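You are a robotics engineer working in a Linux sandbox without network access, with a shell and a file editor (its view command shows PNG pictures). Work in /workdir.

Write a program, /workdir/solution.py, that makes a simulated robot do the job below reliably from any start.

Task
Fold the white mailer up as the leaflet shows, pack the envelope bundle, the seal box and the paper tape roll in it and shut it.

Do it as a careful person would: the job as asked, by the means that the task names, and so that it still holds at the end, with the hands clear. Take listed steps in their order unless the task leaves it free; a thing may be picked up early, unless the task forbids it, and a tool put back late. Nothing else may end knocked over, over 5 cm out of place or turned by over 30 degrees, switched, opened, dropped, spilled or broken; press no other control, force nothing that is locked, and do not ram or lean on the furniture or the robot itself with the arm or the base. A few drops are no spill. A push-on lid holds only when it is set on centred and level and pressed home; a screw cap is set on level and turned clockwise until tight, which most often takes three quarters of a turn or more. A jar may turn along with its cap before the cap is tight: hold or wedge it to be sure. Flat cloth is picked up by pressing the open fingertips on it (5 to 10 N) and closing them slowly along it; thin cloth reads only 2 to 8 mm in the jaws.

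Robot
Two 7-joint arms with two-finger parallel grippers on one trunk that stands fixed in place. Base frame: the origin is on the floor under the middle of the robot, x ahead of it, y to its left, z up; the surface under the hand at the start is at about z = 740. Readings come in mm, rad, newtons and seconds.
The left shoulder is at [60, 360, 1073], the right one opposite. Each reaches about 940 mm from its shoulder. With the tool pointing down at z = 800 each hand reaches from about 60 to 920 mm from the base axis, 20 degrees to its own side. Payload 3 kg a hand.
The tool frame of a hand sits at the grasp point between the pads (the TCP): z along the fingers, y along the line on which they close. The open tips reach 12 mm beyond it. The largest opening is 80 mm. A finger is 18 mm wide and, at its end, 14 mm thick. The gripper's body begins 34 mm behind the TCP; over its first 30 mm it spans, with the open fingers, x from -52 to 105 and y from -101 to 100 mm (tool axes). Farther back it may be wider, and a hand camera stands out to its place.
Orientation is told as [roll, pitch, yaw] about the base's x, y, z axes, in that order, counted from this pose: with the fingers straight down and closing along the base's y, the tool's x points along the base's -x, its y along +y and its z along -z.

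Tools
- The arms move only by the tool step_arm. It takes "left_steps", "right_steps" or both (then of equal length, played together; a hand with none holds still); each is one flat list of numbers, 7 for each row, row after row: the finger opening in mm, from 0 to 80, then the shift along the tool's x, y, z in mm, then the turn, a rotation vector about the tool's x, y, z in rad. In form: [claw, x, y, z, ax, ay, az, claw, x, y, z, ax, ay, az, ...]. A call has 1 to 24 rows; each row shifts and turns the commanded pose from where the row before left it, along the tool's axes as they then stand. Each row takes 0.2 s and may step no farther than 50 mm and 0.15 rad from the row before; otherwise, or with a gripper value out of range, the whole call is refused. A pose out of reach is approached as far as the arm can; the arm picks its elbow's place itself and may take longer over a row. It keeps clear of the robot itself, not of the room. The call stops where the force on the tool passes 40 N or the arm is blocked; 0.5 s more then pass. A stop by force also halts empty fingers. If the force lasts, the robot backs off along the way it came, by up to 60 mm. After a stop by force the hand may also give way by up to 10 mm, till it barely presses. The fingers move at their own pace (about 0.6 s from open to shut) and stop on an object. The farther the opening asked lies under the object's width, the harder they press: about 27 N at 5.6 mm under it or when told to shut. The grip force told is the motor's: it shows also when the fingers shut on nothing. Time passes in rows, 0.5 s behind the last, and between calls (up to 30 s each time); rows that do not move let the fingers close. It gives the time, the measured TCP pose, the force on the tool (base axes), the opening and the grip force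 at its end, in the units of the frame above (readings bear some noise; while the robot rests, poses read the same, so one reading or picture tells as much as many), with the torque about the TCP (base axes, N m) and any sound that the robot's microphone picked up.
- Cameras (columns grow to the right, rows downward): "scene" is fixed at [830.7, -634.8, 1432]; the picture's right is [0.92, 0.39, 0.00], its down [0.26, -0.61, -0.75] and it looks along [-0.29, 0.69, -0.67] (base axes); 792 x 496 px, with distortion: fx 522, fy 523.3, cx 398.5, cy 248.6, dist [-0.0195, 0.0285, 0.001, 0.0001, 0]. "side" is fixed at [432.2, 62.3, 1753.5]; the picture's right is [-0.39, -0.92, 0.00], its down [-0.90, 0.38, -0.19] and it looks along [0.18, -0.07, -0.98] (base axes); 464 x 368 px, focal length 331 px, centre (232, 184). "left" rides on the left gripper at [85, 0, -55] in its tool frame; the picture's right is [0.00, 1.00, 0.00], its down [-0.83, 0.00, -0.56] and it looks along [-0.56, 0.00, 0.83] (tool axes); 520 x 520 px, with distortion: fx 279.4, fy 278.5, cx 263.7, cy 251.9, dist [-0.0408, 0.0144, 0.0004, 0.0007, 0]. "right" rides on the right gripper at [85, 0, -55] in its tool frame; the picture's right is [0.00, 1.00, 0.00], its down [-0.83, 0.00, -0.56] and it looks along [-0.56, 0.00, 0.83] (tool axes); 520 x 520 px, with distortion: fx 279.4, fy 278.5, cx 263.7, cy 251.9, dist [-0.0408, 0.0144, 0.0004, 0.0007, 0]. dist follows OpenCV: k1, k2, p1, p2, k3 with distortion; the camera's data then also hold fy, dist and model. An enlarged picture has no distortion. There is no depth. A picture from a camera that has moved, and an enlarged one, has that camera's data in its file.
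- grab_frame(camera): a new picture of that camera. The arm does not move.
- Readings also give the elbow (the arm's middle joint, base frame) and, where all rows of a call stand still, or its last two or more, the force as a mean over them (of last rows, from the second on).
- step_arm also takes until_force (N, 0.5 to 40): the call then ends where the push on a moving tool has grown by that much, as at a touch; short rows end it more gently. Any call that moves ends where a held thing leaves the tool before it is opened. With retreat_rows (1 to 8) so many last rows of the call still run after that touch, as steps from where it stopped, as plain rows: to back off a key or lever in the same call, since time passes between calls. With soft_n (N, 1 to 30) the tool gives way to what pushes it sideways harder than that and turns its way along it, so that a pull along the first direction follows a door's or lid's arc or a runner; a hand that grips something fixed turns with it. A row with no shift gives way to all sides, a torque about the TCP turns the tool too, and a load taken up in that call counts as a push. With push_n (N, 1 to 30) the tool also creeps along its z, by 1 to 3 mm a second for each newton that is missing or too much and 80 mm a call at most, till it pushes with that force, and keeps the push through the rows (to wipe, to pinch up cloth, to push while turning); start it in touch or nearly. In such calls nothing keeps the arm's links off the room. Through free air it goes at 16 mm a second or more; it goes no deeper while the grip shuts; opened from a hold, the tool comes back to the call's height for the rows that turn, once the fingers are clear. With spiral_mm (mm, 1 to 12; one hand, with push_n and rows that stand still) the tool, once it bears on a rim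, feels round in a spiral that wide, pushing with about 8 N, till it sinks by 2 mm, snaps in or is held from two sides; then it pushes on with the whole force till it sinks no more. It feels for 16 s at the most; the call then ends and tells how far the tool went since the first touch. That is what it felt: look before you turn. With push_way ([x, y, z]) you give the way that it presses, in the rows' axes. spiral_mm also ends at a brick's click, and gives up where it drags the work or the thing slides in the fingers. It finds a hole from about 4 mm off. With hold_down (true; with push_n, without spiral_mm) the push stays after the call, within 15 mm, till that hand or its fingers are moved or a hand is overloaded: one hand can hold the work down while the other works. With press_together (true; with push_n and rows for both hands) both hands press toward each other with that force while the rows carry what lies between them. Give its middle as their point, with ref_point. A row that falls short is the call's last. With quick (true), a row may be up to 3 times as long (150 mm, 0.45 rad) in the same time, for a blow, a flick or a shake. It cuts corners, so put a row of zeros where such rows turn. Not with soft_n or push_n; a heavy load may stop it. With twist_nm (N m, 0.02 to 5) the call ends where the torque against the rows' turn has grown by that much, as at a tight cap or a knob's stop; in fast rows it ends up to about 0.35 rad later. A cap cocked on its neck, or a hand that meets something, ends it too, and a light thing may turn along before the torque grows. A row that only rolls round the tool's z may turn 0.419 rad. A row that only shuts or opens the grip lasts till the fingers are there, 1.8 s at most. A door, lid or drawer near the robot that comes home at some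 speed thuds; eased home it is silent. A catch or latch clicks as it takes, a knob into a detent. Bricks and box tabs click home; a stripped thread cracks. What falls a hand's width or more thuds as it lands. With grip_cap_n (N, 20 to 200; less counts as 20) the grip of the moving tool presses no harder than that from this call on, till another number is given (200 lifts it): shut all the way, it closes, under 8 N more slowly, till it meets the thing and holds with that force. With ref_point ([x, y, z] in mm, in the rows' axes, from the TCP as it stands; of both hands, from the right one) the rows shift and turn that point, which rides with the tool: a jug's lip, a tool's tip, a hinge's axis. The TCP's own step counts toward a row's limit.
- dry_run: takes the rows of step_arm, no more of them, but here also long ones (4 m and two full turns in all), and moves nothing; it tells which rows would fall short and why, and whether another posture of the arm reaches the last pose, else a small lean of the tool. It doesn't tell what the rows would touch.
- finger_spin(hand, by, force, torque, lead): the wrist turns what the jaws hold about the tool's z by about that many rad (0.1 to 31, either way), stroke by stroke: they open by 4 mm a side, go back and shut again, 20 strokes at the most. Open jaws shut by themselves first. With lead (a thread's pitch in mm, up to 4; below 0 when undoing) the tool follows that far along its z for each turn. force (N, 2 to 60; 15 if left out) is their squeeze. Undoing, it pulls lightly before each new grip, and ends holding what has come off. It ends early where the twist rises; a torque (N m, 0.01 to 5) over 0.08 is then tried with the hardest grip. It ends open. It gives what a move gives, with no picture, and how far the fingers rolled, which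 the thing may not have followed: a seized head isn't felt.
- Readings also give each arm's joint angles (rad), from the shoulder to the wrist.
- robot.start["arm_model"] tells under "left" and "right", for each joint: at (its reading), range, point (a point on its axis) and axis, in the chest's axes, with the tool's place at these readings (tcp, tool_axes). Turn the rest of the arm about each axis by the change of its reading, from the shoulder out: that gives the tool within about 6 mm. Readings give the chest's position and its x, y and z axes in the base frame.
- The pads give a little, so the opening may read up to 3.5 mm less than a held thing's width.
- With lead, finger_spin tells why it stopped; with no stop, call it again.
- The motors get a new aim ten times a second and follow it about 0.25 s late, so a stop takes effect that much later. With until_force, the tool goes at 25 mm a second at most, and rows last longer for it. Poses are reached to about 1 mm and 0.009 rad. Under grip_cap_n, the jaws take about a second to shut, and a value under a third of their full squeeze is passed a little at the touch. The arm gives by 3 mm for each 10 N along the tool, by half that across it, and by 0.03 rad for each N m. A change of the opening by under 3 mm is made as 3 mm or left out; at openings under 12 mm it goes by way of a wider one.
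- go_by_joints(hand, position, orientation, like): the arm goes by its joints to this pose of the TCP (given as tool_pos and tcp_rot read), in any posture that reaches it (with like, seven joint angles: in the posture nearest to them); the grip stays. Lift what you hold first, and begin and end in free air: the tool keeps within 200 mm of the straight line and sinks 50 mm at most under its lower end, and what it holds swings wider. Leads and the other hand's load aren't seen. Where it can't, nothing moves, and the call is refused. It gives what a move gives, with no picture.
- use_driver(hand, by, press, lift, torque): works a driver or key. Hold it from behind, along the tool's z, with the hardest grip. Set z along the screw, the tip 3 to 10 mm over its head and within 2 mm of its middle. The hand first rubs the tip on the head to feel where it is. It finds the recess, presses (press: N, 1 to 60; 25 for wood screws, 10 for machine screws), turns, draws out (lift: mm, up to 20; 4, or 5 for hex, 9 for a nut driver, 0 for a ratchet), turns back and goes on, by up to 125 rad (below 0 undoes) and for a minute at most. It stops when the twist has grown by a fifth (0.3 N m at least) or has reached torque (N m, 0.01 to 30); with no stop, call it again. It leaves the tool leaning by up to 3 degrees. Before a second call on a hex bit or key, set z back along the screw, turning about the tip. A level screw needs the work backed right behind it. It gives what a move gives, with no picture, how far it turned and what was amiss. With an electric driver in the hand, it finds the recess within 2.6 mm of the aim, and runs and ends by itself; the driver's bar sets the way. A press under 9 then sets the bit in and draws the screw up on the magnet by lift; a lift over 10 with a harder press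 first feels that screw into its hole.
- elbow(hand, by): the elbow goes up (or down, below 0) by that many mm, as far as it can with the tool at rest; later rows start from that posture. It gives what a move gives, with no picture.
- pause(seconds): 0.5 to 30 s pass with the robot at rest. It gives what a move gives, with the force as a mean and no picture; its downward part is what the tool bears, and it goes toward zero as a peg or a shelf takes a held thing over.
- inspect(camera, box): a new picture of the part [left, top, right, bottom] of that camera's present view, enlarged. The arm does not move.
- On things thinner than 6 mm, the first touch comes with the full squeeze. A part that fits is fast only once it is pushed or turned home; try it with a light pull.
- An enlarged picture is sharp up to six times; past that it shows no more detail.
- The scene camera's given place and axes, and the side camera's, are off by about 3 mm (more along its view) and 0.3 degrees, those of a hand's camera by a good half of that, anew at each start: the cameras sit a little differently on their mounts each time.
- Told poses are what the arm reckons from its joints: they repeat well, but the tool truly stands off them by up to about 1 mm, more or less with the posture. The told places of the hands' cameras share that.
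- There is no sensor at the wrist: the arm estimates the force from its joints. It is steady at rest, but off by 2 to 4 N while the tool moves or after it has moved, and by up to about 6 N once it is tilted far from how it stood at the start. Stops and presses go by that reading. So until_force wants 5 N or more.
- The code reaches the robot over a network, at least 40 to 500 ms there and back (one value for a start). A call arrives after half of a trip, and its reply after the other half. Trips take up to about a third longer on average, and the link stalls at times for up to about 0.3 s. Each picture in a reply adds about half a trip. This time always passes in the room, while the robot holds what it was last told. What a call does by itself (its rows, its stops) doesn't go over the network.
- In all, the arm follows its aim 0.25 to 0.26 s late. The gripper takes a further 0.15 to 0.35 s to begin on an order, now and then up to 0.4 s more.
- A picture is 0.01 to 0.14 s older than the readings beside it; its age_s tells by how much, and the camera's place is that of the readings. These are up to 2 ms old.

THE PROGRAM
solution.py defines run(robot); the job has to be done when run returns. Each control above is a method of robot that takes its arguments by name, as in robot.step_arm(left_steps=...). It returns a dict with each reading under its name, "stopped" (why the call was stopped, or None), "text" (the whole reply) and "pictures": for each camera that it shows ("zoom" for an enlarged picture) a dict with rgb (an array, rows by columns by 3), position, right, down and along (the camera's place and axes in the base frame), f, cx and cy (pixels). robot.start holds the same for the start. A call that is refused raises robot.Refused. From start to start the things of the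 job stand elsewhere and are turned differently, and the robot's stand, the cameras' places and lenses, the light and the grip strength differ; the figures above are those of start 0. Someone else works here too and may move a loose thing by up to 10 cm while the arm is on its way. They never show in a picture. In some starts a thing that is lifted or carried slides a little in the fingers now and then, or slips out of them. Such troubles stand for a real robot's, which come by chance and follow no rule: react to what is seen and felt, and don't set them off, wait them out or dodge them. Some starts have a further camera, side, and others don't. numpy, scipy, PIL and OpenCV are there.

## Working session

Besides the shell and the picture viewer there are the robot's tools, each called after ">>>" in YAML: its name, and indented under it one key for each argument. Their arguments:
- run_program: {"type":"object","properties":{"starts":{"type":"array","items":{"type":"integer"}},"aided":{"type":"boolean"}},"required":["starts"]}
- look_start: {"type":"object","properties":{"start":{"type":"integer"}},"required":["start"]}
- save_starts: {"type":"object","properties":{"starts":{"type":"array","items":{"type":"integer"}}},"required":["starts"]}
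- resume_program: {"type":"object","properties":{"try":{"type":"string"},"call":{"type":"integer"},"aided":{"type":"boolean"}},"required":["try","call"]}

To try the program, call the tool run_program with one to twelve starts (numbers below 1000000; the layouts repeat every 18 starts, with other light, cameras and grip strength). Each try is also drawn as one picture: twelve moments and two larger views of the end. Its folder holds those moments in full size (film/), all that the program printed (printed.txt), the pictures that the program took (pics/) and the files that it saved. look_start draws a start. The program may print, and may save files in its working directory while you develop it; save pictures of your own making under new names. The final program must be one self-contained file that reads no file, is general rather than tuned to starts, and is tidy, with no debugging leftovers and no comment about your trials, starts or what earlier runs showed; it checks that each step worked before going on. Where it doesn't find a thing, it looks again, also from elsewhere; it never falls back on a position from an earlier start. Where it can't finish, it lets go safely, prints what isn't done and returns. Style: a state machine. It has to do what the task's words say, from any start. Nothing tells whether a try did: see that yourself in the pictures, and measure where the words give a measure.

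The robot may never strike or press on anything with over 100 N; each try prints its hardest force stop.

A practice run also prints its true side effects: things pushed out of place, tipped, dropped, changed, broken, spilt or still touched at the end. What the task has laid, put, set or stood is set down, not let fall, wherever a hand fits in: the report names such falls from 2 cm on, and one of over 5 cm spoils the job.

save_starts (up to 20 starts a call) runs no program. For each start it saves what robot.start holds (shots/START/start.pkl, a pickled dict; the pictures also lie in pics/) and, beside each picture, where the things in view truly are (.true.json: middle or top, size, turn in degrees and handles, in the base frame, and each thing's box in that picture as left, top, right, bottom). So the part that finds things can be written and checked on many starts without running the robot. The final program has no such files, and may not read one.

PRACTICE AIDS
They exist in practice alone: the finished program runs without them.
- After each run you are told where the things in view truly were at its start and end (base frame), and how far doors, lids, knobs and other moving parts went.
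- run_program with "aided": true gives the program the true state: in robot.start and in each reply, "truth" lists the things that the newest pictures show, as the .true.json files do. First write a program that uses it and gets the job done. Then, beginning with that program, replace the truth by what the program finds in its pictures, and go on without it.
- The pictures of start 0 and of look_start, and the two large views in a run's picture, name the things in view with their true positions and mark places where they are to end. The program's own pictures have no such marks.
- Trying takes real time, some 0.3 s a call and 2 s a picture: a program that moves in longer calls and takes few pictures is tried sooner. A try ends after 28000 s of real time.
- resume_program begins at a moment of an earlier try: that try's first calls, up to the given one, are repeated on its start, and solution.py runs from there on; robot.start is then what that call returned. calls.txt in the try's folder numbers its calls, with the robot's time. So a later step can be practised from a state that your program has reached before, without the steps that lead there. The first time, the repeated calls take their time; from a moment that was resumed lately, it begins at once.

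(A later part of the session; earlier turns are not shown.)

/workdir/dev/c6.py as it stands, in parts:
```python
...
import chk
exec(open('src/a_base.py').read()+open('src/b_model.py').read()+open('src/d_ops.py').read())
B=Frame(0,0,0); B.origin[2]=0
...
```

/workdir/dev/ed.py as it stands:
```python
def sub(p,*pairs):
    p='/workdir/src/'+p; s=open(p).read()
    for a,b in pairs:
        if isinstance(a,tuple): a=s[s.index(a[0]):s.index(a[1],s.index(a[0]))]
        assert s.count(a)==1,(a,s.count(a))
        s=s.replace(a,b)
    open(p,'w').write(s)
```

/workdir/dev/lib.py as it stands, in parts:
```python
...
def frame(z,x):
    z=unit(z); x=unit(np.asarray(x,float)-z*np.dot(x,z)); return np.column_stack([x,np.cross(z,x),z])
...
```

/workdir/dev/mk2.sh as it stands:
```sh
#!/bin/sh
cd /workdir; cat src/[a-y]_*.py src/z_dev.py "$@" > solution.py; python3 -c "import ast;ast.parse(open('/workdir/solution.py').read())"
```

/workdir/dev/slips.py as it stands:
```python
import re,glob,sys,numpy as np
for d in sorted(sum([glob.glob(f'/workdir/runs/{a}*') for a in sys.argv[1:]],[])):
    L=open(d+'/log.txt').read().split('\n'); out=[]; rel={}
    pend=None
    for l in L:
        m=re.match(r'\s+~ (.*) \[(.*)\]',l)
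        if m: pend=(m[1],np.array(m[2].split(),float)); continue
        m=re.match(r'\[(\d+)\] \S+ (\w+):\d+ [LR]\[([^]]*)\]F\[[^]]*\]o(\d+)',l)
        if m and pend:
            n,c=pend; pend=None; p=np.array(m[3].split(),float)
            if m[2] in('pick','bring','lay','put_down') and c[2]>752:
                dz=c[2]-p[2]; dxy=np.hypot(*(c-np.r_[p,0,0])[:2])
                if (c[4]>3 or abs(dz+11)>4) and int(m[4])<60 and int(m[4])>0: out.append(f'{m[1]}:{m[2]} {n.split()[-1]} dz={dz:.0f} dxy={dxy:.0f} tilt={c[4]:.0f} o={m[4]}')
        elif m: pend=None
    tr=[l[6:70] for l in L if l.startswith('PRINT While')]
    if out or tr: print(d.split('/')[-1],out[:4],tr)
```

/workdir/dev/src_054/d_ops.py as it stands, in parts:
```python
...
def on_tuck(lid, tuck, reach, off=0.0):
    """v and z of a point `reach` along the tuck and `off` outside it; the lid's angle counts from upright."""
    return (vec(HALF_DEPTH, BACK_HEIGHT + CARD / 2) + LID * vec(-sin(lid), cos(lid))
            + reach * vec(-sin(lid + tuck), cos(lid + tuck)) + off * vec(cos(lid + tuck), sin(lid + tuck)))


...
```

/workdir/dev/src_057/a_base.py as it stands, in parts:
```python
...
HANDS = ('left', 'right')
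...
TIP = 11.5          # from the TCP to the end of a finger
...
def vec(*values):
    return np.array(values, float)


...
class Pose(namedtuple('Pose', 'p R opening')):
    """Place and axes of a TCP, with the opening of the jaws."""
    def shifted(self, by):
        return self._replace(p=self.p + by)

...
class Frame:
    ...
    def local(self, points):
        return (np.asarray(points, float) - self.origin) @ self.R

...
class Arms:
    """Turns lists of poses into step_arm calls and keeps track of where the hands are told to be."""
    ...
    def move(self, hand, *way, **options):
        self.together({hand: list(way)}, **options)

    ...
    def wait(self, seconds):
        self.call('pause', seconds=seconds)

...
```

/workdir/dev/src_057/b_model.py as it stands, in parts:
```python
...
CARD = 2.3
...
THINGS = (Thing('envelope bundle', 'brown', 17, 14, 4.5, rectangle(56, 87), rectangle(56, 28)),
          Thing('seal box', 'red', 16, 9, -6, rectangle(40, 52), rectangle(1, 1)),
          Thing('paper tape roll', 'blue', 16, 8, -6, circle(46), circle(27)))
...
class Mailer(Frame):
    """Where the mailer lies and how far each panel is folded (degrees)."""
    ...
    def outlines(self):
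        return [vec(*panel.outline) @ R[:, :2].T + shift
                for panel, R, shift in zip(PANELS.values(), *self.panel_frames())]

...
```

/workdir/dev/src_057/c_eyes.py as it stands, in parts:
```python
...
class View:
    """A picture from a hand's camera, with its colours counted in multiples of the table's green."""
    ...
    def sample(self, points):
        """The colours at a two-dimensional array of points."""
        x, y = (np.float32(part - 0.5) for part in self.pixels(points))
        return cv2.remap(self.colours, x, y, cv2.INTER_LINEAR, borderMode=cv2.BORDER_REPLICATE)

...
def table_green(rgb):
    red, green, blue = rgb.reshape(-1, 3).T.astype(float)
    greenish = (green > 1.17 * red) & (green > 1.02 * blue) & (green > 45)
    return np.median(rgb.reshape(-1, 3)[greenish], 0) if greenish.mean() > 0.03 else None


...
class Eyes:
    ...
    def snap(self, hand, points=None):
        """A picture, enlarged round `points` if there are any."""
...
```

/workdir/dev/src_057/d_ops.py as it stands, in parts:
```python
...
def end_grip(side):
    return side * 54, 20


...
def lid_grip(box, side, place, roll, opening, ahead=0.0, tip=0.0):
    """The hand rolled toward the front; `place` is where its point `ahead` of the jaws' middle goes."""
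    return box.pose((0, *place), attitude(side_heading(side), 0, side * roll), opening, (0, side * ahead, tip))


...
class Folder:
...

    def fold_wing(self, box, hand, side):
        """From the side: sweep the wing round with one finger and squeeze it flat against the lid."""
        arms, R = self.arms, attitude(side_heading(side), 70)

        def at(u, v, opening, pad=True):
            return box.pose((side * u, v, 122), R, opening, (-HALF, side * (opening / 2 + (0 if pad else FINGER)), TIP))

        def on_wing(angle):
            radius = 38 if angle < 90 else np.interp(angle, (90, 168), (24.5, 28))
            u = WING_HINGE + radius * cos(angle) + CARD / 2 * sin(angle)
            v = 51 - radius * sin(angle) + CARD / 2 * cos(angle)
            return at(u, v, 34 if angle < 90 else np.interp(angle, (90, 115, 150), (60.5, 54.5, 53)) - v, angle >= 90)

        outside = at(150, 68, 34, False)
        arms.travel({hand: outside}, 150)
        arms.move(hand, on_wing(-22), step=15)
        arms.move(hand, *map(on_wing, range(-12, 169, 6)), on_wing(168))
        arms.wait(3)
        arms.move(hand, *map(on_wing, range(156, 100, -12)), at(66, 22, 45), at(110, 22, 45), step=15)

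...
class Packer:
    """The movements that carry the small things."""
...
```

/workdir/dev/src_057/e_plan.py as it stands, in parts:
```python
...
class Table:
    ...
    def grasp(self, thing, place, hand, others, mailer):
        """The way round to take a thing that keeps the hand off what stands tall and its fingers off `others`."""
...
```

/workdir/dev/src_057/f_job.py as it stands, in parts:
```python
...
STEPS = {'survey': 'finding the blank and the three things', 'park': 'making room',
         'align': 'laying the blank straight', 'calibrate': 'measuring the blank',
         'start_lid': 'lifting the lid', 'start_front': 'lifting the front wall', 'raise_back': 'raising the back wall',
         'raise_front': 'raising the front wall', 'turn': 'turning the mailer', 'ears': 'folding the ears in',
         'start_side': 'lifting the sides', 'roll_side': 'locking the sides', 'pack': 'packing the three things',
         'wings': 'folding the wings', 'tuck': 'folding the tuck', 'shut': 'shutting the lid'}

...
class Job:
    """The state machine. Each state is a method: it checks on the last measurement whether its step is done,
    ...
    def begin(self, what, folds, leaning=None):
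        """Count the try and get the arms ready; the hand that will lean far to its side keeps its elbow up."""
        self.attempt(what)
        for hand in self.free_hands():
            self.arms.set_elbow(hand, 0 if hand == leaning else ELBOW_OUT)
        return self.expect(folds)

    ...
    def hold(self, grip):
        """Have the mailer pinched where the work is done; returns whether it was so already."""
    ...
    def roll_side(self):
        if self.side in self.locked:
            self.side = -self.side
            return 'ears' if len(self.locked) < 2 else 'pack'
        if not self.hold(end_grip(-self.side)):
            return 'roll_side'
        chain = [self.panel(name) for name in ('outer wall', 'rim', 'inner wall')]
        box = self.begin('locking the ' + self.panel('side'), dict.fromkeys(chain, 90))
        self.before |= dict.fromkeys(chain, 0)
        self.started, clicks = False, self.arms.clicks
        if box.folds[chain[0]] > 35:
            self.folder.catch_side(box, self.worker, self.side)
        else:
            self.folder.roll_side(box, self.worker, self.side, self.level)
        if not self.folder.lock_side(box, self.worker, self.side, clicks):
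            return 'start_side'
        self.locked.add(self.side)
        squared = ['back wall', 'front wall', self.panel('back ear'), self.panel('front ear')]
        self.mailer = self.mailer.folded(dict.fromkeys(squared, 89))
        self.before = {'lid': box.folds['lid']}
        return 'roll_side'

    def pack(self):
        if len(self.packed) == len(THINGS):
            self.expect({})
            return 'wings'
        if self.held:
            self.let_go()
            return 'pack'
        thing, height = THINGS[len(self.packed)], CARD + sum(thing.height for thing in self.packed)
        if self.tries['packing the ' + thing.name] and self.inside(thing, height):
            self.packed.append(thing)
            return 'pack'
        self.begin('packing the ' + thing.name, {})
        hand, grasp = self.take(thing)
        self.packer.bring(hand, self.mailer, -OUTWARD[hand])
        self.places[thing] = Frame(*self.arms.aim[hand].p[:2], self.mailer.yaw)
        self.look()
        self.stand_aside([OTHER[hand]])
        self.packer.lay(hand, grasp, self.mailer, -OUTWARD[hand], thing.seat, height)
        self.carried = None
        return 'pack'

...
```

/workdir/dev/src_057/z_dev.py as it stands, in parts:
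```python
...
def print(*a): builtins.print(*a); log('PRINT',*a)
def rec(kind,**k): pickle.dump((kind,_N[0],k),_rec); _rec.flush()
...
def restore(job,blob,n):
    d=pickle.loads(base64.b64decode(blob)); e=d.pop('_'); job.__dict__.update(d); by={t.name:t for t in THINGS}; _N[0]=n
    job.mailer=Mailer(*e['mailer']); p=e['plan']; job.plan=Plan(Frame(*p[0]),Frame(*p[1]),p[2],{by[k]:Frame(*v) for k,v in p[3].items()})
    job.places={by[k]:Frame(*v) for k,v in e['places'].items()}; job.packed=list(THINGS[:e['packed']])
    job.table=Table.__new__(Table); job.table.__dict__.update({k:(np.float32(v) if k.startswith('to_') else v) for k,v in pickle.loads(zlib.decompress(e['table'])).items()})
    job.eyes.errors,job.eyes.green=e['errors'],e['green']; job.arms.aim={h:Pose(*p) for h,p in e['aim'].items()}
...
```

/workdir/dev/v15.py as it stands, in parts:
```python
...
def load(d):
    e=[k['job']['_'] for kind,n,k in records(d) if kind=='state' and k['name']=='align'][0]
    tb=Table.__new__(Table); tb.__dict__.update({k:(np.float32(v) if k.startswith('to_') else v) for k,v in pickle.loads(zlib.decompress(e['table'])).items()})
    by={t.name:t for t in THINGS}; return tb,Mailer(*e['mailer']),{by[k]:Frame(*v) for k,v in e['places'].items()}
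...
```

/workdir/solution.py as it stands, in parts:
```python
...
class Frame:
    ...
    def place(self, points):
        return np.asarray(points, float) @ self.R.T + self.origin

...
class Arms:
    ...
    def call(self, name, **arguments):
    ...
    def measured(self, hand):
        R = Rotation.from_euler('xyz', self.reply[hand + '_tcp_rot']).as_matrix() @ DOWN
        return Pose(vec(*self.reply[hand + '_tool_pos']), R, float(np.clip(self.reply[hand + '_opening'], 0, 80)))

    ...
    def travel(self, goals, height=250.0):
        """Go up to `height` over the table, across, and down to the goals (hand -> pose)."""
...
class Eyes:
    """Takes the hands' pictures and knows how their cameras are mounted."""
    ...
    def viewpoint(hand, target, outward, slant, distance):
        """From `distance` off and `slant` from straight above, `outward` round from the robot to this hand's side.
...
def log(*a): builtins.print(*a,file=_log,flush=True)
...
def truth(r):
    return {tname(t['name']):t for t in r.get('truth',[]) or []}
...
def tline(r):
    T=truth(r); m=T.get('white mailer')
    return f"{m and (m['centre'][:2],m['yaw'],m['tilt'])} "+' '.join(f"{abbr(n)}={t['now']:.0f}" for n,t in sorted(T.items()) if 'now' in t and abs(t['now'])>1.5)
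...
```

```bash
cd /workdir && cat dev/res.py; cat dev/P; cat > /tmp/x.py <<'EOF'
A=job.arms
for cam in ('scene','left','right'):
    A.call('grab_frame',camera=cam); log(cam,tline(A.call('pause',seconds=0.5)))
box=job.mailer
A.travel({'left':Eyes.viewpoint('left',box.place((0,20,70)),90,60,300)})
A.call('grab_frame',camera='left'); r=A.call('pause',seconds=0.5); log({n:t.get('now') for n,t in truth(r).items()}); log(A.measured('right'),truth(r).get('white mailer'))
A.call('inspect',camera='left',box=[150,100,400,350])
EOF
python3 dev/res.py runs/057_start203 262 "$(cat /tmp/x.py)"; tail -20 solution.py | cut -c1-200
```

```text
# usage: res.py RUNDIR CALL [extra python] -> builds solution.py that restores the job at that call
import sys,pickle,base64,os
d,n=sys.argv[1],int(sys.argv[2]); f=open(f'/workdir/runs/{d}/rec.pkl','rb')
while True:
    kind,N,k=pickle.load(f)
    if kind=='state' and N==n: break
open('/workdir/dev/_res.py','w').write(f"{' '.join(sys.argv[3:])}\ndef run(robot):\n    job=Job(robot); restore(job,{base64.b64encode(pickle.dumps(k['job']))!r},{n}); job.run({k['name']!r})\n")
os.system('/workdir/dev/mk2.sh dev/_res.py'); print(k['name'])
#!/bin/sh
# part of a log: dev/P run fromcall tocall
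awk -v a=$2 -v b=$3 '/^\[[0-9]+\]/{n=substr($1,2,length($1)-2)+0} n>=a&&n<=b' /workdir/runs/$1*/log.txt | grep -v 'feel_table\|look:\|stand_aside' | sed -E 's/ (bw|fw|[lr]fe|[lr]be|[lr]iw|[lr]ow|[lr]r)=(8[7-9]|9[0-2])\b//g; s/\.0\b//g; s/ +/ /g' | cut -c1-${4:-200}
        fr=lambda f:(*map(float,f.origin[:2]),float(f.yaw))
        if self.table:
            d['_']=dict(mailer=mt(self.mailer),plan=(fr(self.plan.flat),fr(self.plan.upright),self.plan.corners,{t.name:fr(p) for t,p in self.plan.parking.items()}),places={t.name:fr(p) for t,p in sel
        rec('state',name=name,job=d); log(f'STATE {name} @{_N[0]} side={self.side} held={self.held} t={self.arms.reply["time_s"]:.0f}')
        r=f(self)
        if name=='calibrate': log('  CALIB',cmp(self.mailer),*self.eyes.errors.values())
        if name=='survey': log('  SURVEY',cmp(self.mailer),'flat',fr(self.plan.flat),'up',fr(self.plan.upright),self.plan.corners,{t.colour:fr(p) for t,p in self.plan.parking.items()})
        return r
    setattr(Job,name,g)
for _n in STEPS: _wrap_state(_n)
def restore(job,blob,n):
    d=pickle.loads(base64.b64decode(blob)); e=d.pop('_'); job.__dict__.update(d); by={t.name:t for t in THINGS}; _N[0]=n
    job.mailer=Mailer(*e['mailer']); p=e['plan']; job.plan=Plan(Frame(*p[0]),Frame(*p[1]),p[2],{by[k]:Frame(*v) for k,v in p[3].items()})
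    job.places={by[k]:Frame(*v) for k,v in e['places'].items()}; job.packed=list(THINGS[:e['packed']])
    job.table=Table.__new__(Table); job.table.__dict__.update({k:(np.float32(v) if k.startswith('to_') else v) for k,v in pickle.loads(zlib.decompress(e['table'])).items()})
    job.eyes.errors,job.eyes.green=e['errors'],e['green']; job.arms.aim={h:Pose(*p) for h,p in e['aim'].items()}
def look(A,p,w=130,cam='scene'):
    c=_CAM.get(cam) or A.call('grab_frame',camera=cam)['pictures'][cam]; _CAM[cam]=c; d=np.asarray(p)-c['position']; z=d@c['along']
    u,v=c['cx']+c['f']*d@c['right']/z,c['cy']+c['f']*d@c['down']/z; k=c['f']*w/z
    return A.call('inspect',camera=cam,box=[u-k,v-k*.63,u+k,v+k*.63])Traceback (most recent call last):
  File "/workdir/dev/res.py", line 3, in <module>
    d,n=sys.argv[1],int(sys.argv[2]); f=open(f'/workdir/runs/{d}/rec.pkl','rb')
                                        ~~~~^^^^^^^^^^^^^^^^^^^^^^^^^^^^^^^^^^^
FileNotFoundError: [Errno 2] No such file or directory: '/workdir/runs/runs/057_start203/rec.pkl'
```

```bash
cd /workdir && cat > /tmp/x.py <<'EOF'
def _x(job):
    A=job.arms; box=job.mailer
    for o,s in ((90,62),(90,10),(40,50)):
        A.travel({'left':Eyes.viewpoint('left',box.place((0,20,90)),o,s,330)})
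        job.eyes.snap('left',np.vstack(box.outlines())); r=A.call('pause',seconds=0.5); log({n:t.get('now') for n,t in truth(r).items()})
    p=A.measured('right'); log(box.local(p.p),box.R.T@p.R,truth(r).get('white mailer'))
    return 'done'
Job.start_side=_x
EOF
python3 dev/res.py 057_start203 262 "$(cat /tmp/x.py)"
```

```text
start_side
```

>>> resume_program:
  try: "057_start203"
  call: 262
  aided: true

```text
start 203: the program crashed; ended at 572 s after 2 calls; force stops 0; side effects: post box front is still touched; post box lid is still touched; picture: runs/058_start203/film.png
truly, at the start (base frame, mm): white mailer middle [645.0, -19.0, 741.0], turned -175.0 degrees; envelope bundle middle [509.0, 253.0, 748.0], turned 90.0 degrees; white mailer inside top [645.0, -23.0, 743.0], turned -175.0 degrees; seal box middle [735.0, 184.0, 748.0], turned -41.0 degrees; paper tape roll middle [490.0, -314.0, 748.0], turned -21.0 degrees; white mailer right lid wing middle [566.0, -192.0, 741.0], turned to 0.0 degrees (shut 90.0, open 0.0); white mailer right back ear middle [551.0, -110.0, 741.0], turned to 0.0 degrees (shut 90.0, open 0.0); white mailer lid middle [661.0, -183.0, 741.0], turned to -0.0 degrees (shut 90.0, open 0.0); white mailer back wall middle [653.0, -102.0, 741.0], turned to -0.0 degrees (shut 90.0, open 0.0); white mailer right outer wall middle [531.0, -30.0, 741.0], turned to -0.0 degrees (shut 90.0, open 0.0); white mailer right wall top middle [496.0, -33.0, 741.0], turned to -0.0 degrees (shut 90.0, open 0.0); white mailer tuck flap middle [668.0, -260.0, 741.0], turned to -0.0 degrees (shut 90.0, open 0.0); white mailer right inner wall middle [462.0, -37.0, 741.0], turned to -0.0 degrees (shut 90.0, open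 0.0); white mailer left lid wing middle [755.0, -174.0, 741.0], turned to 0.0 degrees (shut 90.0, open 0.0); white mailer right front ear middle [535.0, 52.0, 741.0], turned to -0.0 degrees (shut 90.0, open 0.0); gusset envelope left flap middle [600.0, -380.0, 741.0], turned to -0.0 degrees (shut 90.0, open 0.0)
truly, at the end (base frame, mm): white mailer middle [544.0, -59.0, 742.0], turned -90.0 degrees; envelope bundle middle [509.0, 253.0, 748.0], turned 90.0 degrees; white mailer inside top [548.0, -59.0, 743.0], turned -90.0 degrees; seal box middle [735.0, 184.0, 748.0], turned -41.0 degrees; white mailer right front ear middle [514.0, -139.0, 772.0], turned to 89.4 degrees (shut 90.0, open 0.0); white mailer front wall middle [492.0, -59.0, 773.0], turned to 89.0 degrees (shut 90.0, open 0.0); white mailer right inner wall middle [543.0, -136.0, 774.0], turned to 90.4 degrees (shut 90.0, open 0.0); white mailer right wall top middle [543.0, -140.0, 805.0], turned to 89.0 degrees (shut 90.0, open 0.0); white mailer right outer wall middle [543.0, -143.0, 773.0], turned to 89.5 degrees (shut 90.0, open 0.0); white mailer right back ear middle [573.0, -140.0, 772.0], turned to 89.4 degrees (shut 90.0, open 0.0); white mailer back wall middle [596.0, -60.0, 773.0], turned to 88.6 degrees (shut 90.0, open 0.0); white mailer right lid wing middle [591.0, -155.0, 854.0], turned to -1.4 degrees (shut 90.0, open 0.0); white mailer lid middle [591.0, -60.0, 854.0], turned to 8.6 degrees (shut 90.0, open 0.0); white mailer left front ear middle [515.0, 21.0, 772.0], turned to 89.7 degrees (shut 90.0, open 0.0); white mailer left lid wing middle [591.0, 35.0, 854.0], turned to 0.0 degrees (shut 90.0, open 0.0); white mailer left back ear middle [574.0, 21.0, 772.0], turned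 to 87.9 degrees (shut 90.0, open 0.0)
truly, parts that move: white mailer right lid wing turns from 90 (shut) to 0 (open) degrees: 0 at the start, -1.5 to 0 on the way, -1.4 at the end; white mailer right back ear turns from 90 (shut) to 0 (open) degrees: 0 at the start, -36.4 to 147.9 on the way, 89.4 at the end; white mailer lid turns from 90 (shut) to 0 (open) degrees: -0 at the start, -0 to 27.9 on the way, 8.6 at the end; white mailer back wall turns from 90 (shut) to 0 (open) degrees: -0 at the start, -0 to 150.3 on the way, 88.6 at the end; white mailer right outer wall turns from 90 (shut) to 0 (open) degrees: -0 at the start, -0.8 to 90.4 on the way, 89.5 at the end; white mailer right wall top turns from 90 (shut) to 0 (open) degrees: -0 at the start, -0.4 to 89.3 on the way, 89 at the end; white mailer tuck flap turns from 90 (shut) to 0 (open) degrees: -0 at the start, -0 to 9 on the way, 1.1 at the end; white mailer right inner wall turns from 90 (shut) to 0 (open) degrees: -0 at the start, -0.7 to 109.2 on the way, 90.4 at the end
                                                                                                                                                                                                                                                                                                                                                                                                                                                                                                                                                                                                                                                                                                                                                                                                                                                                                                                                                                                                                                                                                                                                                                                                                                                                                                                                                                                         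                                                                                                                                                                                                                                                                                                                                                                                                                                                                                                                                                                                                                                          ~~~~~~~^^^^^^^^^^^^^^
  File "solution.py", line 1491, in run
    state = getattr(self, state)()
  File "solution.py", line 2027, in _x
    job.eyes.snap('left',np.vstack(box.outlines())); r=A.call('pause',seconds=0.5); log({n:t.get('now') for n,t in truth(r).items()})
    ~~~~~~~~~~~~~^^^^^^^^^^^^^^^^^^^^^^^^^^^^^^^^^^
  File "solution.py", line 805, in snap
    pose, lens = self.arms.measured(hand), self.arms.robot.start['pictures'][hand]
                                           ~~~~~~~~~~~~~~~~~~~~~~~~~~~~~~~~~^^^^^^
KeyError: 'left'
```

```bash
cd /workdir && cat > /tmp/e.py <<'EOF'
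exec(open('/workdir/dev/ed.py').read())
sub('z_dev.py',("""    job.mailer=Mailer(*e['mailer']);""","""    for h in HANDS: job.arms.robot.start.setdefault('pictures',{})[h]=job.arms.call('grab_frame',camera=h)['pictures'][h]
    job.mailer=Mailer(*e['mailer']);"""))
sub('d_ops.py',("""    def fold_wing(self, box, hand, side):""","""    def right_lid(self, box, hand, side):
        \"\"\"Bend the nodding lid so far back that it springs to upright, with its wing out of the second side's way.\"\"\"
        def at(lid, reach=36.0):
            pose = lid_grip(box, side, on_tuck(lid, 0, reach, -CARD / 2), 0, 80, 40, TIP)
            return pose.shifted(box.R[:, 0] * side * 25)

        self.arms.travel({hand: at(20, 80)}, 260)
        self.arms.move(hand, at(20), step=20)
        self.arms.move(hand, *map(at, range(16, -25, -4)))
        self.arms.wait(3)
        self.arms.move(hand, *map(at, range(-18, 13, 6)), at(12, 90))

    def fold_wing(self, box, hand, side):"""))
sub('f_job.py',("""            return 'ears' if len(self.locked) < 2 else 'pack'""","""            return 'right_lid' if len(self.locked) < 2 else 'pack'"""),
("""    def pack(self):""","""    def right_lid(self):
        if self.mailer.folds['lid'] < 5 or self.tries[STEPS['right_lid']] > 1:
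            return 'ears'
        if self.hold(end_grip(-self.side)):
            self.folder.right_lid(self.begin(STEPS['right_lid'], {'lid': 2}), self.worker, self.side)
        return 'right_lid'

    def pack(self):"""),
("""'roll_side': 'locking the sides', 'pack': 'packing the three things',
         'wings': 'folding the wings', 'tuck': 'folding the tuck', 'shut': 'shutting the lid'}""",
"""'roll_side': 'locking the sides', 'right_lid': 'setting the lid upright',
         'pack': 'packing the three things', 'wings': 'folding the wings', 'tuck': 'folding the tuck',
         'shut': 'shutting the lid'}"""))
EOF
python3 /tmp/e.py; grep STATE runs/057_start203/log.txt | sed -n '20,40p'; grep "STATE pack" runs/057_start140/log.txt
```

```text
STATE ears @183 side=1 held=('left', (-54, 20)) t=396
STATE start_side @183 side=1 held=('left', (-54, 20)) t=396
STATE start_side @194 side=1 held=('left', (-54, 20)) t=420
STATE roll_side @194 side=1 held=('left', (-54, 20)) t=420
STATE roll_side @215 side=1 held=('left', (-54, 20)) t=468
STATE ears @215 side=-1 held=('left', (-54, 20)) t=468
STATE ears @224 side=-1 held=None t=483
STATE ears @233 side=-1 held=('right', (54, 20)) t=498
STATE ears @242 side=-1 held=('right', (54, 20)) t=520
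STATE ears @251 side=-1 held=('right', (54, 20)) t=544
STATE start_side @251 side=-1 held=('right', (54, 20)) t=544
STATE start_side @262 side=-1 held=('right', (54, 20)) t=567
STATE roll_side @262 side=-1 held=('right', (54, 20)) t=567
STATE roll_side @286 side=-1 held=('right', (54, 20)) t=620
STATE pack @286 side=1 held=('right', (54, 20)) t=620
STATE pack @295 side=1 held=None t=639
STATE pack @315 side=1 held=None t=679
STATE pack @320 side=1 held=None t=688
STATE pack @348 side=1 held=None t=739
STATE pack @353 side=1 held=None t=748
STATE pack @375 side=1 held=None t=787
STATE pack @330 side=-1 held=('left', (-54, 20)) t=792
STATE pack @338 side=-1 held=None t=806
STATE pack @375 side=-1 held=None t=872
STATE pack @407 side=-1 held=None t=944
STATE pack @412 side=-1 held=None t=954
STATE pack @434 side=-1 held=None t=1001
STATE pack @439 side=-1 held=None t=1010
STATE pack @461 side=-1 held=None t=1055
STATE pack @466 side=-1 held=None t=1063
```

```bash
cd /workdir && cat > dev/res2.py <<'EOF'
# usage: res2.py EXTRA.py RUNDIR:CALL ... -> one program that restores whichever job fits the moment it is resumed at
import sys,pickle,base64,os
blobs=[]
for a in sys.argv[2:]:
    d,n=a.split(':'); n=int(n); f=open(f'/workdir/runs/{d}/rec.pkl','rb')
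    while True:
        kind,N,k=pickle.load(f)
        if kind=='state' and N==n: break
    aim=k['job']['_']['aim']
    blobs.append(([*map(float,aim['left'][0]),*map(float,aim['right'][0])],base64.b64encode(pickle.dumps(k['job'])),n,k['name'])); print(a,k['name'])
open('/workdir/dev/_res.py','w').write(open(sys.argv[1]).read()+f"""
_B={blobs!r}
def run(robot):
    job=Job(robot); here=vec(*robot.start['left_tool_pos'],*robot.start['right_tool_pos'])
    _,b,n,name=min(_B,key=lambda e:np.linalg.norm(here-e[0])); restore(job,b,n); job.run(name)
""")
os.system('/workdir/dev/mk2.sh dev/_res.py')
EOF
cat > /tmp/x.py <<'EOF'
_chk=Packer.check; _G=Arms.grip
def _c(self,hand,grasp):
    pic=self.arms.call('grab_frame',camera=hand)['pictures'][hand]; T=truth(self.arms.reply)
    rec('inhand',pic=pic,hand=hand,hands={h:tuple(self.arms.measured(h)) for h in HANDS},grasp=(*grasp.frame.origin[:2],grasp.frame.yaw,grasp.width,grasp.reach),truth={t.name:_TR.get(t.name) for t in THINGS})
    _chk(self,hand,grasp)
Packer.check=_c
def _g(self,hand,opening,**k):
    _G(self,hand,opening,**k)
    if sys._getframe(1).f_code.co_name=='pick': _c(Packer(self),hand,sys._getframe(1).f_locals['grasp'])
Arms.grip=_g
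EOF
python3 dev/res2.py /tmp/x.py 057_start203:215 057_start140:338
```

```text
057_start203:215 roll_side
057_start140:338 pack
```

>>> resume_program:
  try: "057_start203"
  call: 215
  aided: true

```text
start 203: the program ran to its end; ended at 1046 s after 288 calls; force stops 0; side effects: none; picture: runs/059_start203/film.png
truly, at the start (base frame, mm): white mailer middle [645.0, -19.0, 741.0], turned -175.0 degrees; envelope bundle middle [509.0, 253.0, 748.0], turned 90.0 degrees; white mailer inside top [645.0, -23.0, 743.0], turned -175.0 degrees; seal box middle [735.0, 184.0, 748.0], turned -41.0 degrees; paper tape roll middle [490.0, -314.0, 748.0], turned -21.0 degrees; white mailer right lid wing middle [566.0, -192.0, 741.0], turned to 0.0 degrees (shut 90.0, open 0.0); white mailer right back ear middle [551.0, -110.0, 741.0], turned to 0.0 degrees (shut 90.0, open 0.0); white mailer lid middle [661.0, -183.0, 741.0], turned to -0.0 degrees (shut 90.0, open 0.0); white mailer back wall middle [653.0, -102.0, 741.0], turned to -0.0 degrees (shut 90.0, open 0.0); white mailer right outer wall middle [531.0, -30.0, 741.0], turned to -0.0 degrees (shut 90.0, open 0.0); white mailer right wall top middle [496.0, -33.0, 741.0], turned to -0.0 degrees (shut 90.0, open 0.0); white mailer tuck flap middle [668.0, -260.0, 741.0], turned to -0.0 degrees (shut 90.0, open 0.0); white mailer right inner wall middle [462.0, -37.0, 741.0], turned to -0.0 degrees (shut 90.0, open 0.0); white mailer left lid wing middle [755.0, -174.0, 741.0], turned to 0.0 degrees (shut 90.0, open 0.0); white mailer right front ear middle [535.0, 52.0, 741.0], turned to -0.0 degrees (shut 90.0, open 0.0); gusset envelope left flap middle [600.0, -380.0, 741.0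], turned to -0.0 degrees (shut 90.0, open 0.0)
truly, at the end (base frame, mm): white mailer middle [541.0, -61.0, 741.0], turned -91.0 degrees; envelope bundle middle [547.0, -61.0, 751.0], turned 89.0 degrees; white mailer inside top [545.0, -62.0, 743.0], turned -91.0 degrees; seal box middle [536.0, -62.0, 768.0], turned 0.0 degrees; paper tape roll middle [536.0, -61.0, 784.0], turned -51.0 degrees; gusset envelope bottom flap middle [483.0, -500.0, 741.0], turned to 0.0 degrees (shut 90.0, open 0.0); gusset envelope bottom gusset middle [531.0, -500.0, 741.0], turned to 0.0 degrees (shut 90.0, open 0.0); gusset envelope left flap middle [600.0, -380.0, 741.0], turned to -0.0 degrees (shut 90.0, open 0.0); gusset envelope left gusset middle [600.0, -410.0, 741.0], turned to -0.0 degrees (shut 90.0, open 0.0); gusset envelope middle [600.0, -500.0, 741.0], turned -90.0 degrees; white mailer right wall top middle [540.0, -142.0, 805.0], turned to 87.9 degrees (shut 90.0, open 0.0); white mailer left wall top middle [542.0, 19.0, 805.0], turned to 89.4 degrees (shut 90.0, open 0.0); white mailer left front ear middle [513.0, 19.0, 772.0], turned to 89.4 degrees (shut 90.0, open 0.0); white mailer right front ear middle [511.0, -141.0, 772.0], turned to 89.4 degrees (shut 90.0, open 0.0); white mailer right outer wall middle [540.0, -145.0, 773.0], turned to 89.6 degrees (shut 90.0, open 0.0); white mailer left outer wall middle [542.0, 22.0, 773.0], turned to 89.6 degrees (shut 90.0, open 0.0)
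truly, parts that move: white mailer right lid wing turns from 90 (shut) to 0 (open) degrees: 0 at the start, 0 to 166.1 on the way, 95.7 at the end; white mailer right back ear turns from 90 (shut) to 0 (open) degrees: 0 at the start, -36.4 to 147.9 on the way, 89.5 at the end; white mailer lid turns from 90 (shut) to 0 (open) degrees: -0 at the start, -42 to 91.5 on the way, 91.5 at the end; white mailer back wall turns from 90 (shut) to 0 (open) degrees: -0 at the start, -0 to 150.3 on the way, 91 at the end; white mailer right outer wall turns from 90 (shut) to 0 (open) degrees: -0 at the start, -0.8 to 90.4 on the way, 89.6 at the end; white mailer right wall top turns from 90 (shut) to 0 (open) degrees: -0 at the start, -0.4 to 89.3 on the way, 87.9 at the end; white mailer tuck flap turns from 90 (shut) to 0 (open) degrees: -0 at the start, -1.7 to 117.6 on the way, 88.1 at the end; white mailer right inner wall turns from 90 (shut) to 0 (open) degrees: -0 at the start, -0.7 to 109.2 on the way, 91.5 at the end
The mailer is folded, packed and shut.
```

```bash
cd /workdir && grep -E "right_lid|roll_side:|TRACK|fold_wing|bend_tuck" runs/059_start203/log.txt | sed -E 's/ (bw|fw|[lr]fe|[lr]be|riw|row|rr)=(8[7-9]|9[0-2])\b//g; s/\.0\b//g; s/ +/ /g' | cut -c1-150 | head -64
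```

```text
STATE right_lid @217 side=-1 held=('left', (-54, 20)) t=469
 TRACK [] share=0.87 0.2s d=(-1.3,0.1,0.4) 
STATE right_lid @226 side=-1 held=None t=483
 TRACK [] share=0.91 0.1s d=(-1.5,0.6,-0) 
STATE right_lid @235 side=-1 held=('right', (54, 20)) t=498
[236] 501s right_lid:1178 L[573 -32 984]F[ 2 2 -1]o80 | ([544, -58], -91, 0) l=9 
[237] 502s right_lid:1178 L[572 -33 984]F[ 1 2 -1]o80 | ([544, -58], -91, 0) l=9 
[238] 504s right_lid:1179 L[587 -34 942]F[2 1 1]o80 | ([544, -58], -91, 0) l=9 
[239] 507s right_lid:1180 L[688 -35 940]F[0 1 1]o80 | ([545, -58], -91, 0) bw=85 l=-15 t=-2 
[240] 510s right_lid:1181 | ([545, -58], -91, 0) bw=85 l=-15 t=-2 
[241] 513s right_lid:1182 L[ 595 -33 1001]F[ 2 1 -1]o80 | ([545, -58], -91, 0) lfe=-5 l=-2 
 TRACK ['l'] share=0.91 0.3s d=(-1.7,0.6,0.1) 
STATE right_lid @244 side=-1 held=('right', (54, 20)) t=517
 TRACK ['lfe'] share=0.88 0.3s d=(-1.5,0.4,-0) 
 TRACK ['lbe'] share=0.91 0.3s d=(-0.9,0.5,0.1) 
 TRACK ['low', 'lr'] share=0.92 0.3s d=(-1.2,0.7,0.2) 
[274] 591s roll_side:1106 L[537 187 777]F[1 0 0]o0 | ([544, -58], -91, 0) liw=-2 lr=6 
[275] 592s roll_side:1106 L[537 187 777]F[1 0 0]o0 | ([544, -58], -91, 0) liw=-2 lr=6 
[276] 594s roll_side:1107 L[537 187 753]F[ 1 2 -2]o0 | ([544, -58], -91, 0) liw=-2 lr=6 
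[277] 595s roll_side:1108 L[537 172 753]F[2 0 0]o0 | ([544, -58], -91, 0) lr=6 
[278] 601s roll_side:1109 L[536 86 868]F[0 0 1]o49 | ([544, -58], -91, 0) liw=11 low=52 lr=43 
[279] 602s roll_side:1109 L[536 80 869]F[2 2 0]o80 | ([544, -58], -91, 0) liw=11 low=62 lr=45 
[280] 606s roll_side:1110 L[535 27 817]F[0 1 2]o80 | ([544, -58], -91, 0) liw=11 low=81 lr=79 
[281] 607s roll_side:1111 L[534 22 808]F[0 1 3]o80 | ([544, -58], -91, 0) liw=10 low=85 lr=86 
[282] 612s roll_side:1112 L[534 21 786]F[ 0 -4 -1]o18 | ([544, -55], -90, 1) liw=78 low=89 lr=88 
 TRACK ['l'] share=0.88 0.3s d=(-1.4,0.3,0.2) 
 TRACK [] share=0.82 0.2s d=(-1.2,0,0.3) 
 TRACK [] share=0.83 0.1s d=(-1.5,-0.3,0.3) 
 TRACK [] share=0.81 0.1s d=(-1.3,-0.6,0.3) 
 TRACK [] share=0.81 0.2s d=(-1.4,0.4,0.2) 
 TRACK [] share=0.84 0.2s d=(-1.1,0,0.3) 
 TRACK [] share=0.84 0.2s d=(-2.5,0.1,0.2) 
[414] 842s fold_wing:1198 R[ 635 -224 856]F[ 0 0 -1]o34 | ([542, -58], -91, 0) liw=89 low=90 lr=90 
[415] 844s fold_wing:1198 R[ 636 -224 858]F[ 0 -1 -2]o34 | ([542, -59], -91, 0) liw=89 low=90 lr=90 
[416] 845s fold_wing:1199 R[ 635 -182 857]F[ 0 0 -2]o34 | ([541, -59], -91, 0) liw=89 low=90 lr=90 
[417] 851s fold_wing:1200 R[ 580 -132 858]F[ 1 -4 -3]o25 | ([542, -58], -90, 0) liw=89 low=90 lr=90 rw=121 
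[418] 853s fold_wing:1200 R[ 588 -119 858]F[ 0 -3 -3]o10 | ([542, -57], -90, 0) liw=90 low=90 lr=90 rw=166 
[419] 857s fold_wing:1201 | ([542, -58], -90, 0) liw=90 low=90 lr=90 rw=166 
[420] 860s fold_wing:1202 R[ 582 -184 858]F[-1 0 -2]o45 | ([542, -59], -91, 0) liw=90 low=90 lr=90 rw=96 
 TRACK ['rw'] share=0.87 0.3s d=(-2.2,-0.8,0.1) fw=93/89
 TRACK [] share=0.84 0.3s d=(-1.8,-0.8,0.2) 
 TRACK [] share=0.85 0.1s d=(-2.6,0.2,-0)/90
[442] 906s fold_wing:1198 L[640 103 858]F[ 2 -2 0]o34 | ([541, -58], -91, 0) liw=90 rw=96 
[443] 907s fold_wing:1198 L[640 105 858]F[ 2 0 -1]o34 | ([541, -58], -91, 0) liw=90 rw=96 
[444] 908s fold_wing:1199 L[637 61 857]F[ 2 0 -1]o34 | ([541, -58], -91, 0) lr=90 rw=96 
[445] 914s fold_wing:1200 L[582 14 857]F[ 1 2 -2]o27 | ([541, -59], -91, 0) liw=90 lr=90 lw=119 
[446] 916s fold_wing:1200 L[588 2 858]F[2 3 0]o9 | ([541, -59], -92, 0) liw=90 lr=90 lw=167 
[447] 920s fold_wing:1201 | ([541, -59], -92, 0) liw=90 lr=90 lw=167 
[448] 922s fold_wing:1202 L[585 66 857]F[ 5 -2 -1]o44 | ([540, -58], -91, 0) liw=90 low=90 lr=90 lw=97 
 TRACK ['lw'] share=0.83 0.4s d=(-1.2,0.3,0.3) fw=93/90
 TRACK [] share=0.85 0.3s d=(-1.1,-0.5,0.2) 
 TRACK [] share=0.77 0.2s d=(-1.7,-1.1,0.1) 
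[470] 967s bend_tuck:1220 R[595 -61 984]F[ 0 -1 0]o70 | ([540, -59], -91, 0) liw=90 low=90 lr=90 lw=97 rw=96 
[471] 968s bend_tuck:1220 R[595 -61 984]F[ 0 -1 0]o70 | ([540, -59], -91, 0) liw=90 low=90 lr=90 lw=97 rw=96 
[472] 969s bend_tuck:1221 R[594 -60 939]F[ 0 -1 -1]o70 | ([540, -59], -91, 0) liw=90 low=90 lr=90 lw=97 rw=96 
[473] 971s bend_tuck:1222 R[594 -59 940]F[ 0 -1 0]o3 | ([541, -59], -91, 0) liw=90 low=90 lr=90 lw=97 l=-2 rw=96 
[474] 976s bend_tuck:1225 R[632 -60 893]F[ 4 -1 4]o3 | ([541, -59], -91, 0) liw=90 low=90 lr=90 lw=97 l=-41 rw=96 t=105 
[475] 981s bend_tuck:1226 | ([541, -59], -91, 0) liw=90 low=90 lr=90 lw=97 l=-42 rw=96 t=105 
[476] 983s bend_tuck:1227 R[558 -60 922]F[ 5 -3 -1]o3 | ([541, -59], -91, 0) liw=90 low=90 lr=90 lw=97 rw=96 t=60 
[477] 986s bend_tuck:1228 R[513 -59 949]F[5 0 0]o70 | ([541, -60], -91, 0) liw=90 low=90 lr=90 lw=97 l=-9 rw=96 t=60 
 TRACK ['l', 't'] share=0.79 0.7s d=(-2.2,-0.3,0.2) 
 TRACK ['l', 't'] share=0.84 1.5s d=(-0.9,-0.3,0.1)/88
```

>>> resume_program:
  try: "057_start140"
  call: 338
  aided: true

```text
start 140: the program ran to its end; ended at 1226 s after 197 calls; force stops 0; side effects: none; picture: runs/060_start140/film.png
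truly, at the start (base frame, mm): white mailer middle [619.0, -156.0, 741.0], turned -110.0 degrees; envelope bundle middle [560.0, 47.0, 748.0], turned 102.0 degrees; white mailer inside top [623.0, -157.0, 743.0], turned -110.0 degrees; seal box middle [794.0, 44.0, 748.0], turned -154.0 degrees; paper tape roll middle [671.0, -363.0, 748.0], turned 177.0 degrees; white mailer right inner wall middle [557.0, -329.0, 741.0], turned to -0.0 degrees (shut 90.0, open 0.0); white mailer right wall top middle [568.0, -297.0, 741.0], turned to -0.0 degrees (shut 90.0, open 0.0); white mailer right outer wall middle [580.0, -264.0, 741.0], turned to -0.0 degrees (shut 90.0, open 0.0); white mailer right front ear middle [508.0, -225.0, 741.0], turned to -0.0 degrees (shut 90.0, open 0.0); white mailer right back ear middle [661.0, -280.0, 741.0], turned to 0.0 degrees (shut 90.0, open 0.0); white mailer left front ear middle [577.0, -32.0, 741.0], turned to -0.0 degrees (shut 90.0, open 0.0); white mailer front wall middle [542.0, -128.0, 741.0], turned to 0.0 degrees (shut 90.0, open 0.0); white mailer back wall middle [698.0, -184.0, 741.0], turned to -0.0 degrees (shut 90.0, open 0.0); white mailer right lid wing middle [742.0, -301.0, 741.0], turned to 0.0 degrees (shut 90.0, open 0.0); gusset envelope left flap middle [650.0, -530.0, 741.0], turned to -0.0 degrees (shut 90.0, open 0.0); white mailer left wall top middle [670.0, -15.0, 741.0], turned to -0.0 degrees (shut 90.0, open 0.0)
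truly, at the end (base frame, mm): white mailer middle [545.0, -163.0, 741.0], turned -88.0 degrees; envelope bundle middle [548.0, -163.0, 751.0], turned 92.0 degrees; white mailer inside top [549.0, -163.0, 743.0], turned -88.0 degrees; seal box middle [540.0, -164.0, 768.0], turned -87.0 degrees; paper tape roll middle [541.0, -163.0, 784.0], turned 149.0 degrees; gusset envelope bottom flap middle [533.0, -650.0, 741.0], turned to 0.0 degrees (shut 90.0, open 0.0); white mailer left wall top middle [542.0, -83.0, 805.0], turned to 86.4 degrees (shut 90.0, open 0.0); white mailer right wall top middle [548.0, -243.0, 805.0], turned to 90.3 degrees (shut 90.0, open 0.0); gusset envelope left flap middle [650.0, -530.0, 741.0], turned to -0.0 degrees (shut 90.0, open 0.0); gusset envelope bottom gusset middle [581.0, -650.0, 741.0], turned to 0.0 degrees (shut 90.0, open 0.0); gusset envelope left gusset middle [650.0, -560.0, 741.0], turned to -0.0 degrees (shut 90.0, open 0.0); white mailer right front ear middle [519.0, -244.0, 772.0], turned to 89.4 degrees (shut 90.0, open 0.0); white mailer left front ear middle [512.0, -84.0, 772.0], turned to 89.4 degrees (shut 90.0, open 0.0); white mailer left outer wall middle [541.0, -79.0, 773.0], turned to 89.6 degrees (shut 90.0, open 0.0); white mailer right outer wall middle [548.0, -246.0, 773.0], turned to 89.6 degrees (shut 90.0, open 0.0); white mailer left inner wall middle [542.0, -87.0, 774.0], turned to 92.9 degrees (shut 90.0, open 0.0)
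truly, parts that move: white mailer right inner wall turns from 90 (shut) to 0 (open) degrees: -0 at the start, -0.7 to 109 on the way, 89 at the end; white mailer right wall top turns from 90 (shut) to 0 (open) degrees: -0 at the start, -0 to 91.8 on the way, 90.3 at the end; white mailer right outer wall turns from 90 (shut) to 0 (open) degrees: -0 at the start, -0 to 90.4 on the way, 89.6 at the end; white mailer right front ear turns from 90 (shut) to 0 (open) degrees: -0 at the start, -16.1 to 153.7 on the way, 89.4 at the end; white mailer right back ear turns from 90 (shut) to 0 (open) degrees: 0 at the start, -34.2 to 154.7 on the way, 89.5 at the end; white mailer left front ear turns from 90 (shut) to 0 (open) degrees: -0 at the start, -16.1 to 156.2 on the way, 89.4 at the end; white mailer front wall turns from 90 (shut) to 0 (open) degrees: 0 at the start, 0 to 143.8 on the way, 89.3 at the end; white mailer back wall turns from 90 (shut) to 0 (open) degrees: -0 at the start, -0 to 149.8 on the way, 91.1 at the end
The mailer is folded, packed and shut.
```

```bash
cd /workdir && cat > dev/v20.py <<'EOF'
import pickle,sys,cv2,numpy as np
ims=[]
for d in sys.argv[1:]:
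    f=open(f'/workdir/runs/{d}/rec.pkl','rb')
    while True:
        try: kind,N,k=pickle.load(f)
        except EOFError: break
        if kind=='inhand':
            im=cv2.resize(k['pic']['rgb'][120:520,60:460],(200,200),interpolation=cv2.INTER_AREA).copy()
            cv2.putText(im,str(N),(2,14),0,.5,(255,255,0),1); ims.append(im)
print(len(ims))
while len(ims)%8: ims.append(ims[0]*0)
cv2.imwrite('/workdir/pics/m.png',np.vstack([np.hstack(ims[i:i+8]) for i in range(0,len(ims),8)])[...,::-1])
EOF
python3 dev/v20.py 060_start140 059_start203; python3 dev/slips.py 060 059
```

```text
24
060_start140 ['350:pick bundle dz=-17 dxy=8 tilt=4 o=55', '352:bring bundle dz=-17 dxy=7 tilt=4 o=55', '360:lay bundle dz=-16 dxy=7 tilt=4 o=55', '362:lay bundle dz=-17 dxy=7 tilt=4 o=55'] []
```

View /workdir/pics/m.png

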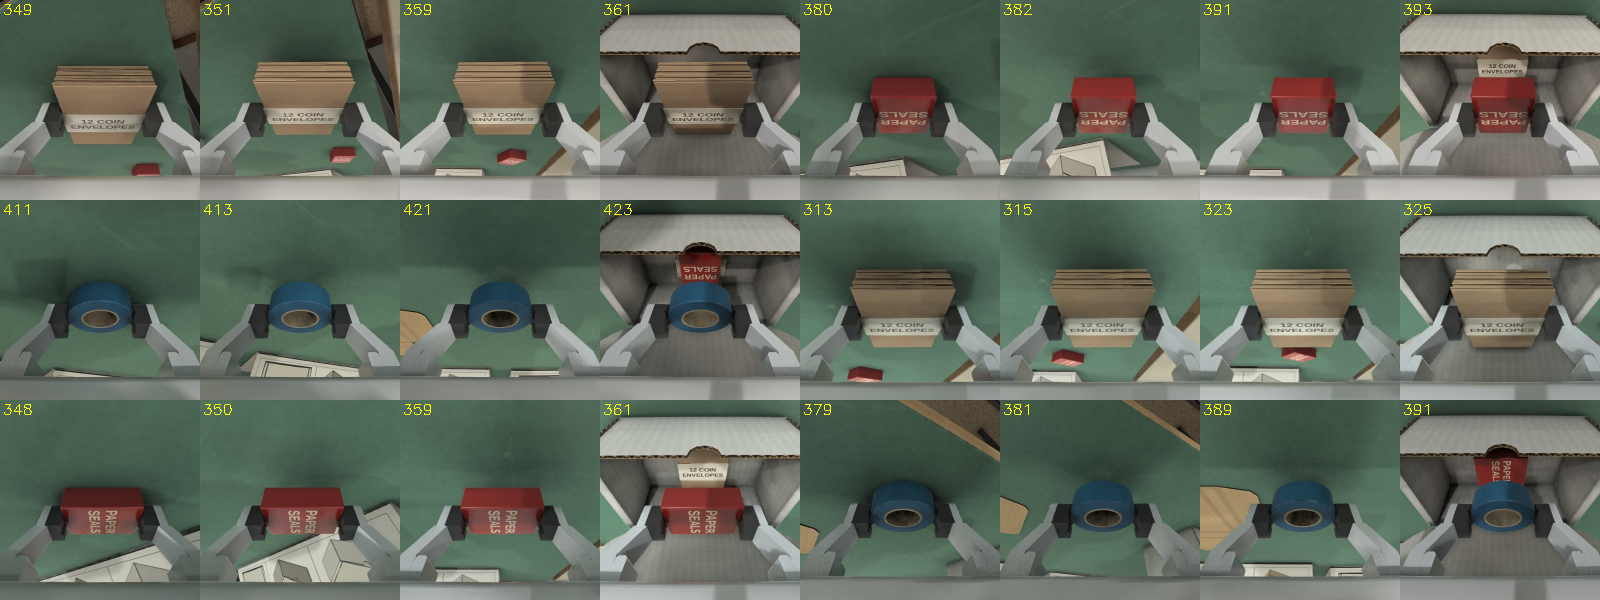

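```bash
cd /workdir && cat > dev/v21.py <<'EOF'
import pickle,sys,glob
exec(''.join(open(f).read() for f in sorted(glob.glob('/workdir/src/[a-y]_*.py'))))
def strip(view, extra):
    hand = view.hands[view.hand]
    x, y = np.meshgrid(np.arange(-6 - extra, 34 + extra, 0.5), np.arange(-12, 12, 0.5))
    grey = np.log(view.sample(hand.p + np.stack([x, y, 0 * x], -1) @ hand.R.T).mean(-1))
    return cv2.Sobel(cv2.GaussianBlur(grey, (0, 0), 1.5), -1, 1, 0)
for d in sys.argv[1:]:
    f=open(f'/workdir/runs/{d}/rec.pkl','rb'); i=0
    while True:
        try: kind,N,k=pickle.load(f)
        except EOFError: break
        if kind=='inhand':
            v=View(k['pic'],k['hand'],{h:Pose(*p) for h,p in k['hands'].items()},table_green(k['pic']['rgb']) if table_green(k['pic']['rgb']) is not None else vec(88,117,98))
            if i%4==0: ref=v
            else:
                m=cv2.matchTemplate(strip(v,20),strip(ref,0),cv2.TM_CCOEFF_NORMED)[0]
                print(d,N,'shift',m.argmax()/2-20,'best %.2f'%m.max(),'near0 %.2f'%m[36:45].max())
            i+=1
EOF
python3 dev/v21.py 060_start140 059_start203
```

```text
060_start140 351 shift 8.0 best 0.52 near0 0.05
060_start140 359 shift 8.5 best 0.54 near0 0.05
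060_start140 361 shift 9.0 best 0.59 near0 0.07
060_start140 382 shift -1.0 best 0.94 near0 0.94
060_start140 391 shift 1.0 best 0.96 near0 0.96
060_start140 393 shift 0.0 best 0.89 near0 0.89
060_start140 413 shift 0.5 best 0.96 near0 0.96
060_start140 421 shift 0.0 best 0.76 near0 0.76
060_start140 423 shift 0.5 best 0.57 near0 0.57
059_start203 315 shift -1.0 best 0.96 near0 0.96
059_start203 323 shift -0.5 best 0.94 near0 0.94
059_start203 325 shift 1.0 best 0.90 near0 0.90
059_start203 350 shift 0.0 best 0.96 near0 0.96
059_start203 359 shift -0.5 best 0.77 near0 0.77
059_start203 361 shift -1.0 best 0.63 near0 0.63
059_start203 381 shift 0.5 best 0.97 near0 0.97
059_start203 389 shift 0.0 best 0.90 near0 0.90
059_start203 391 shift 0.0 best 0.40 near0 0.40
```

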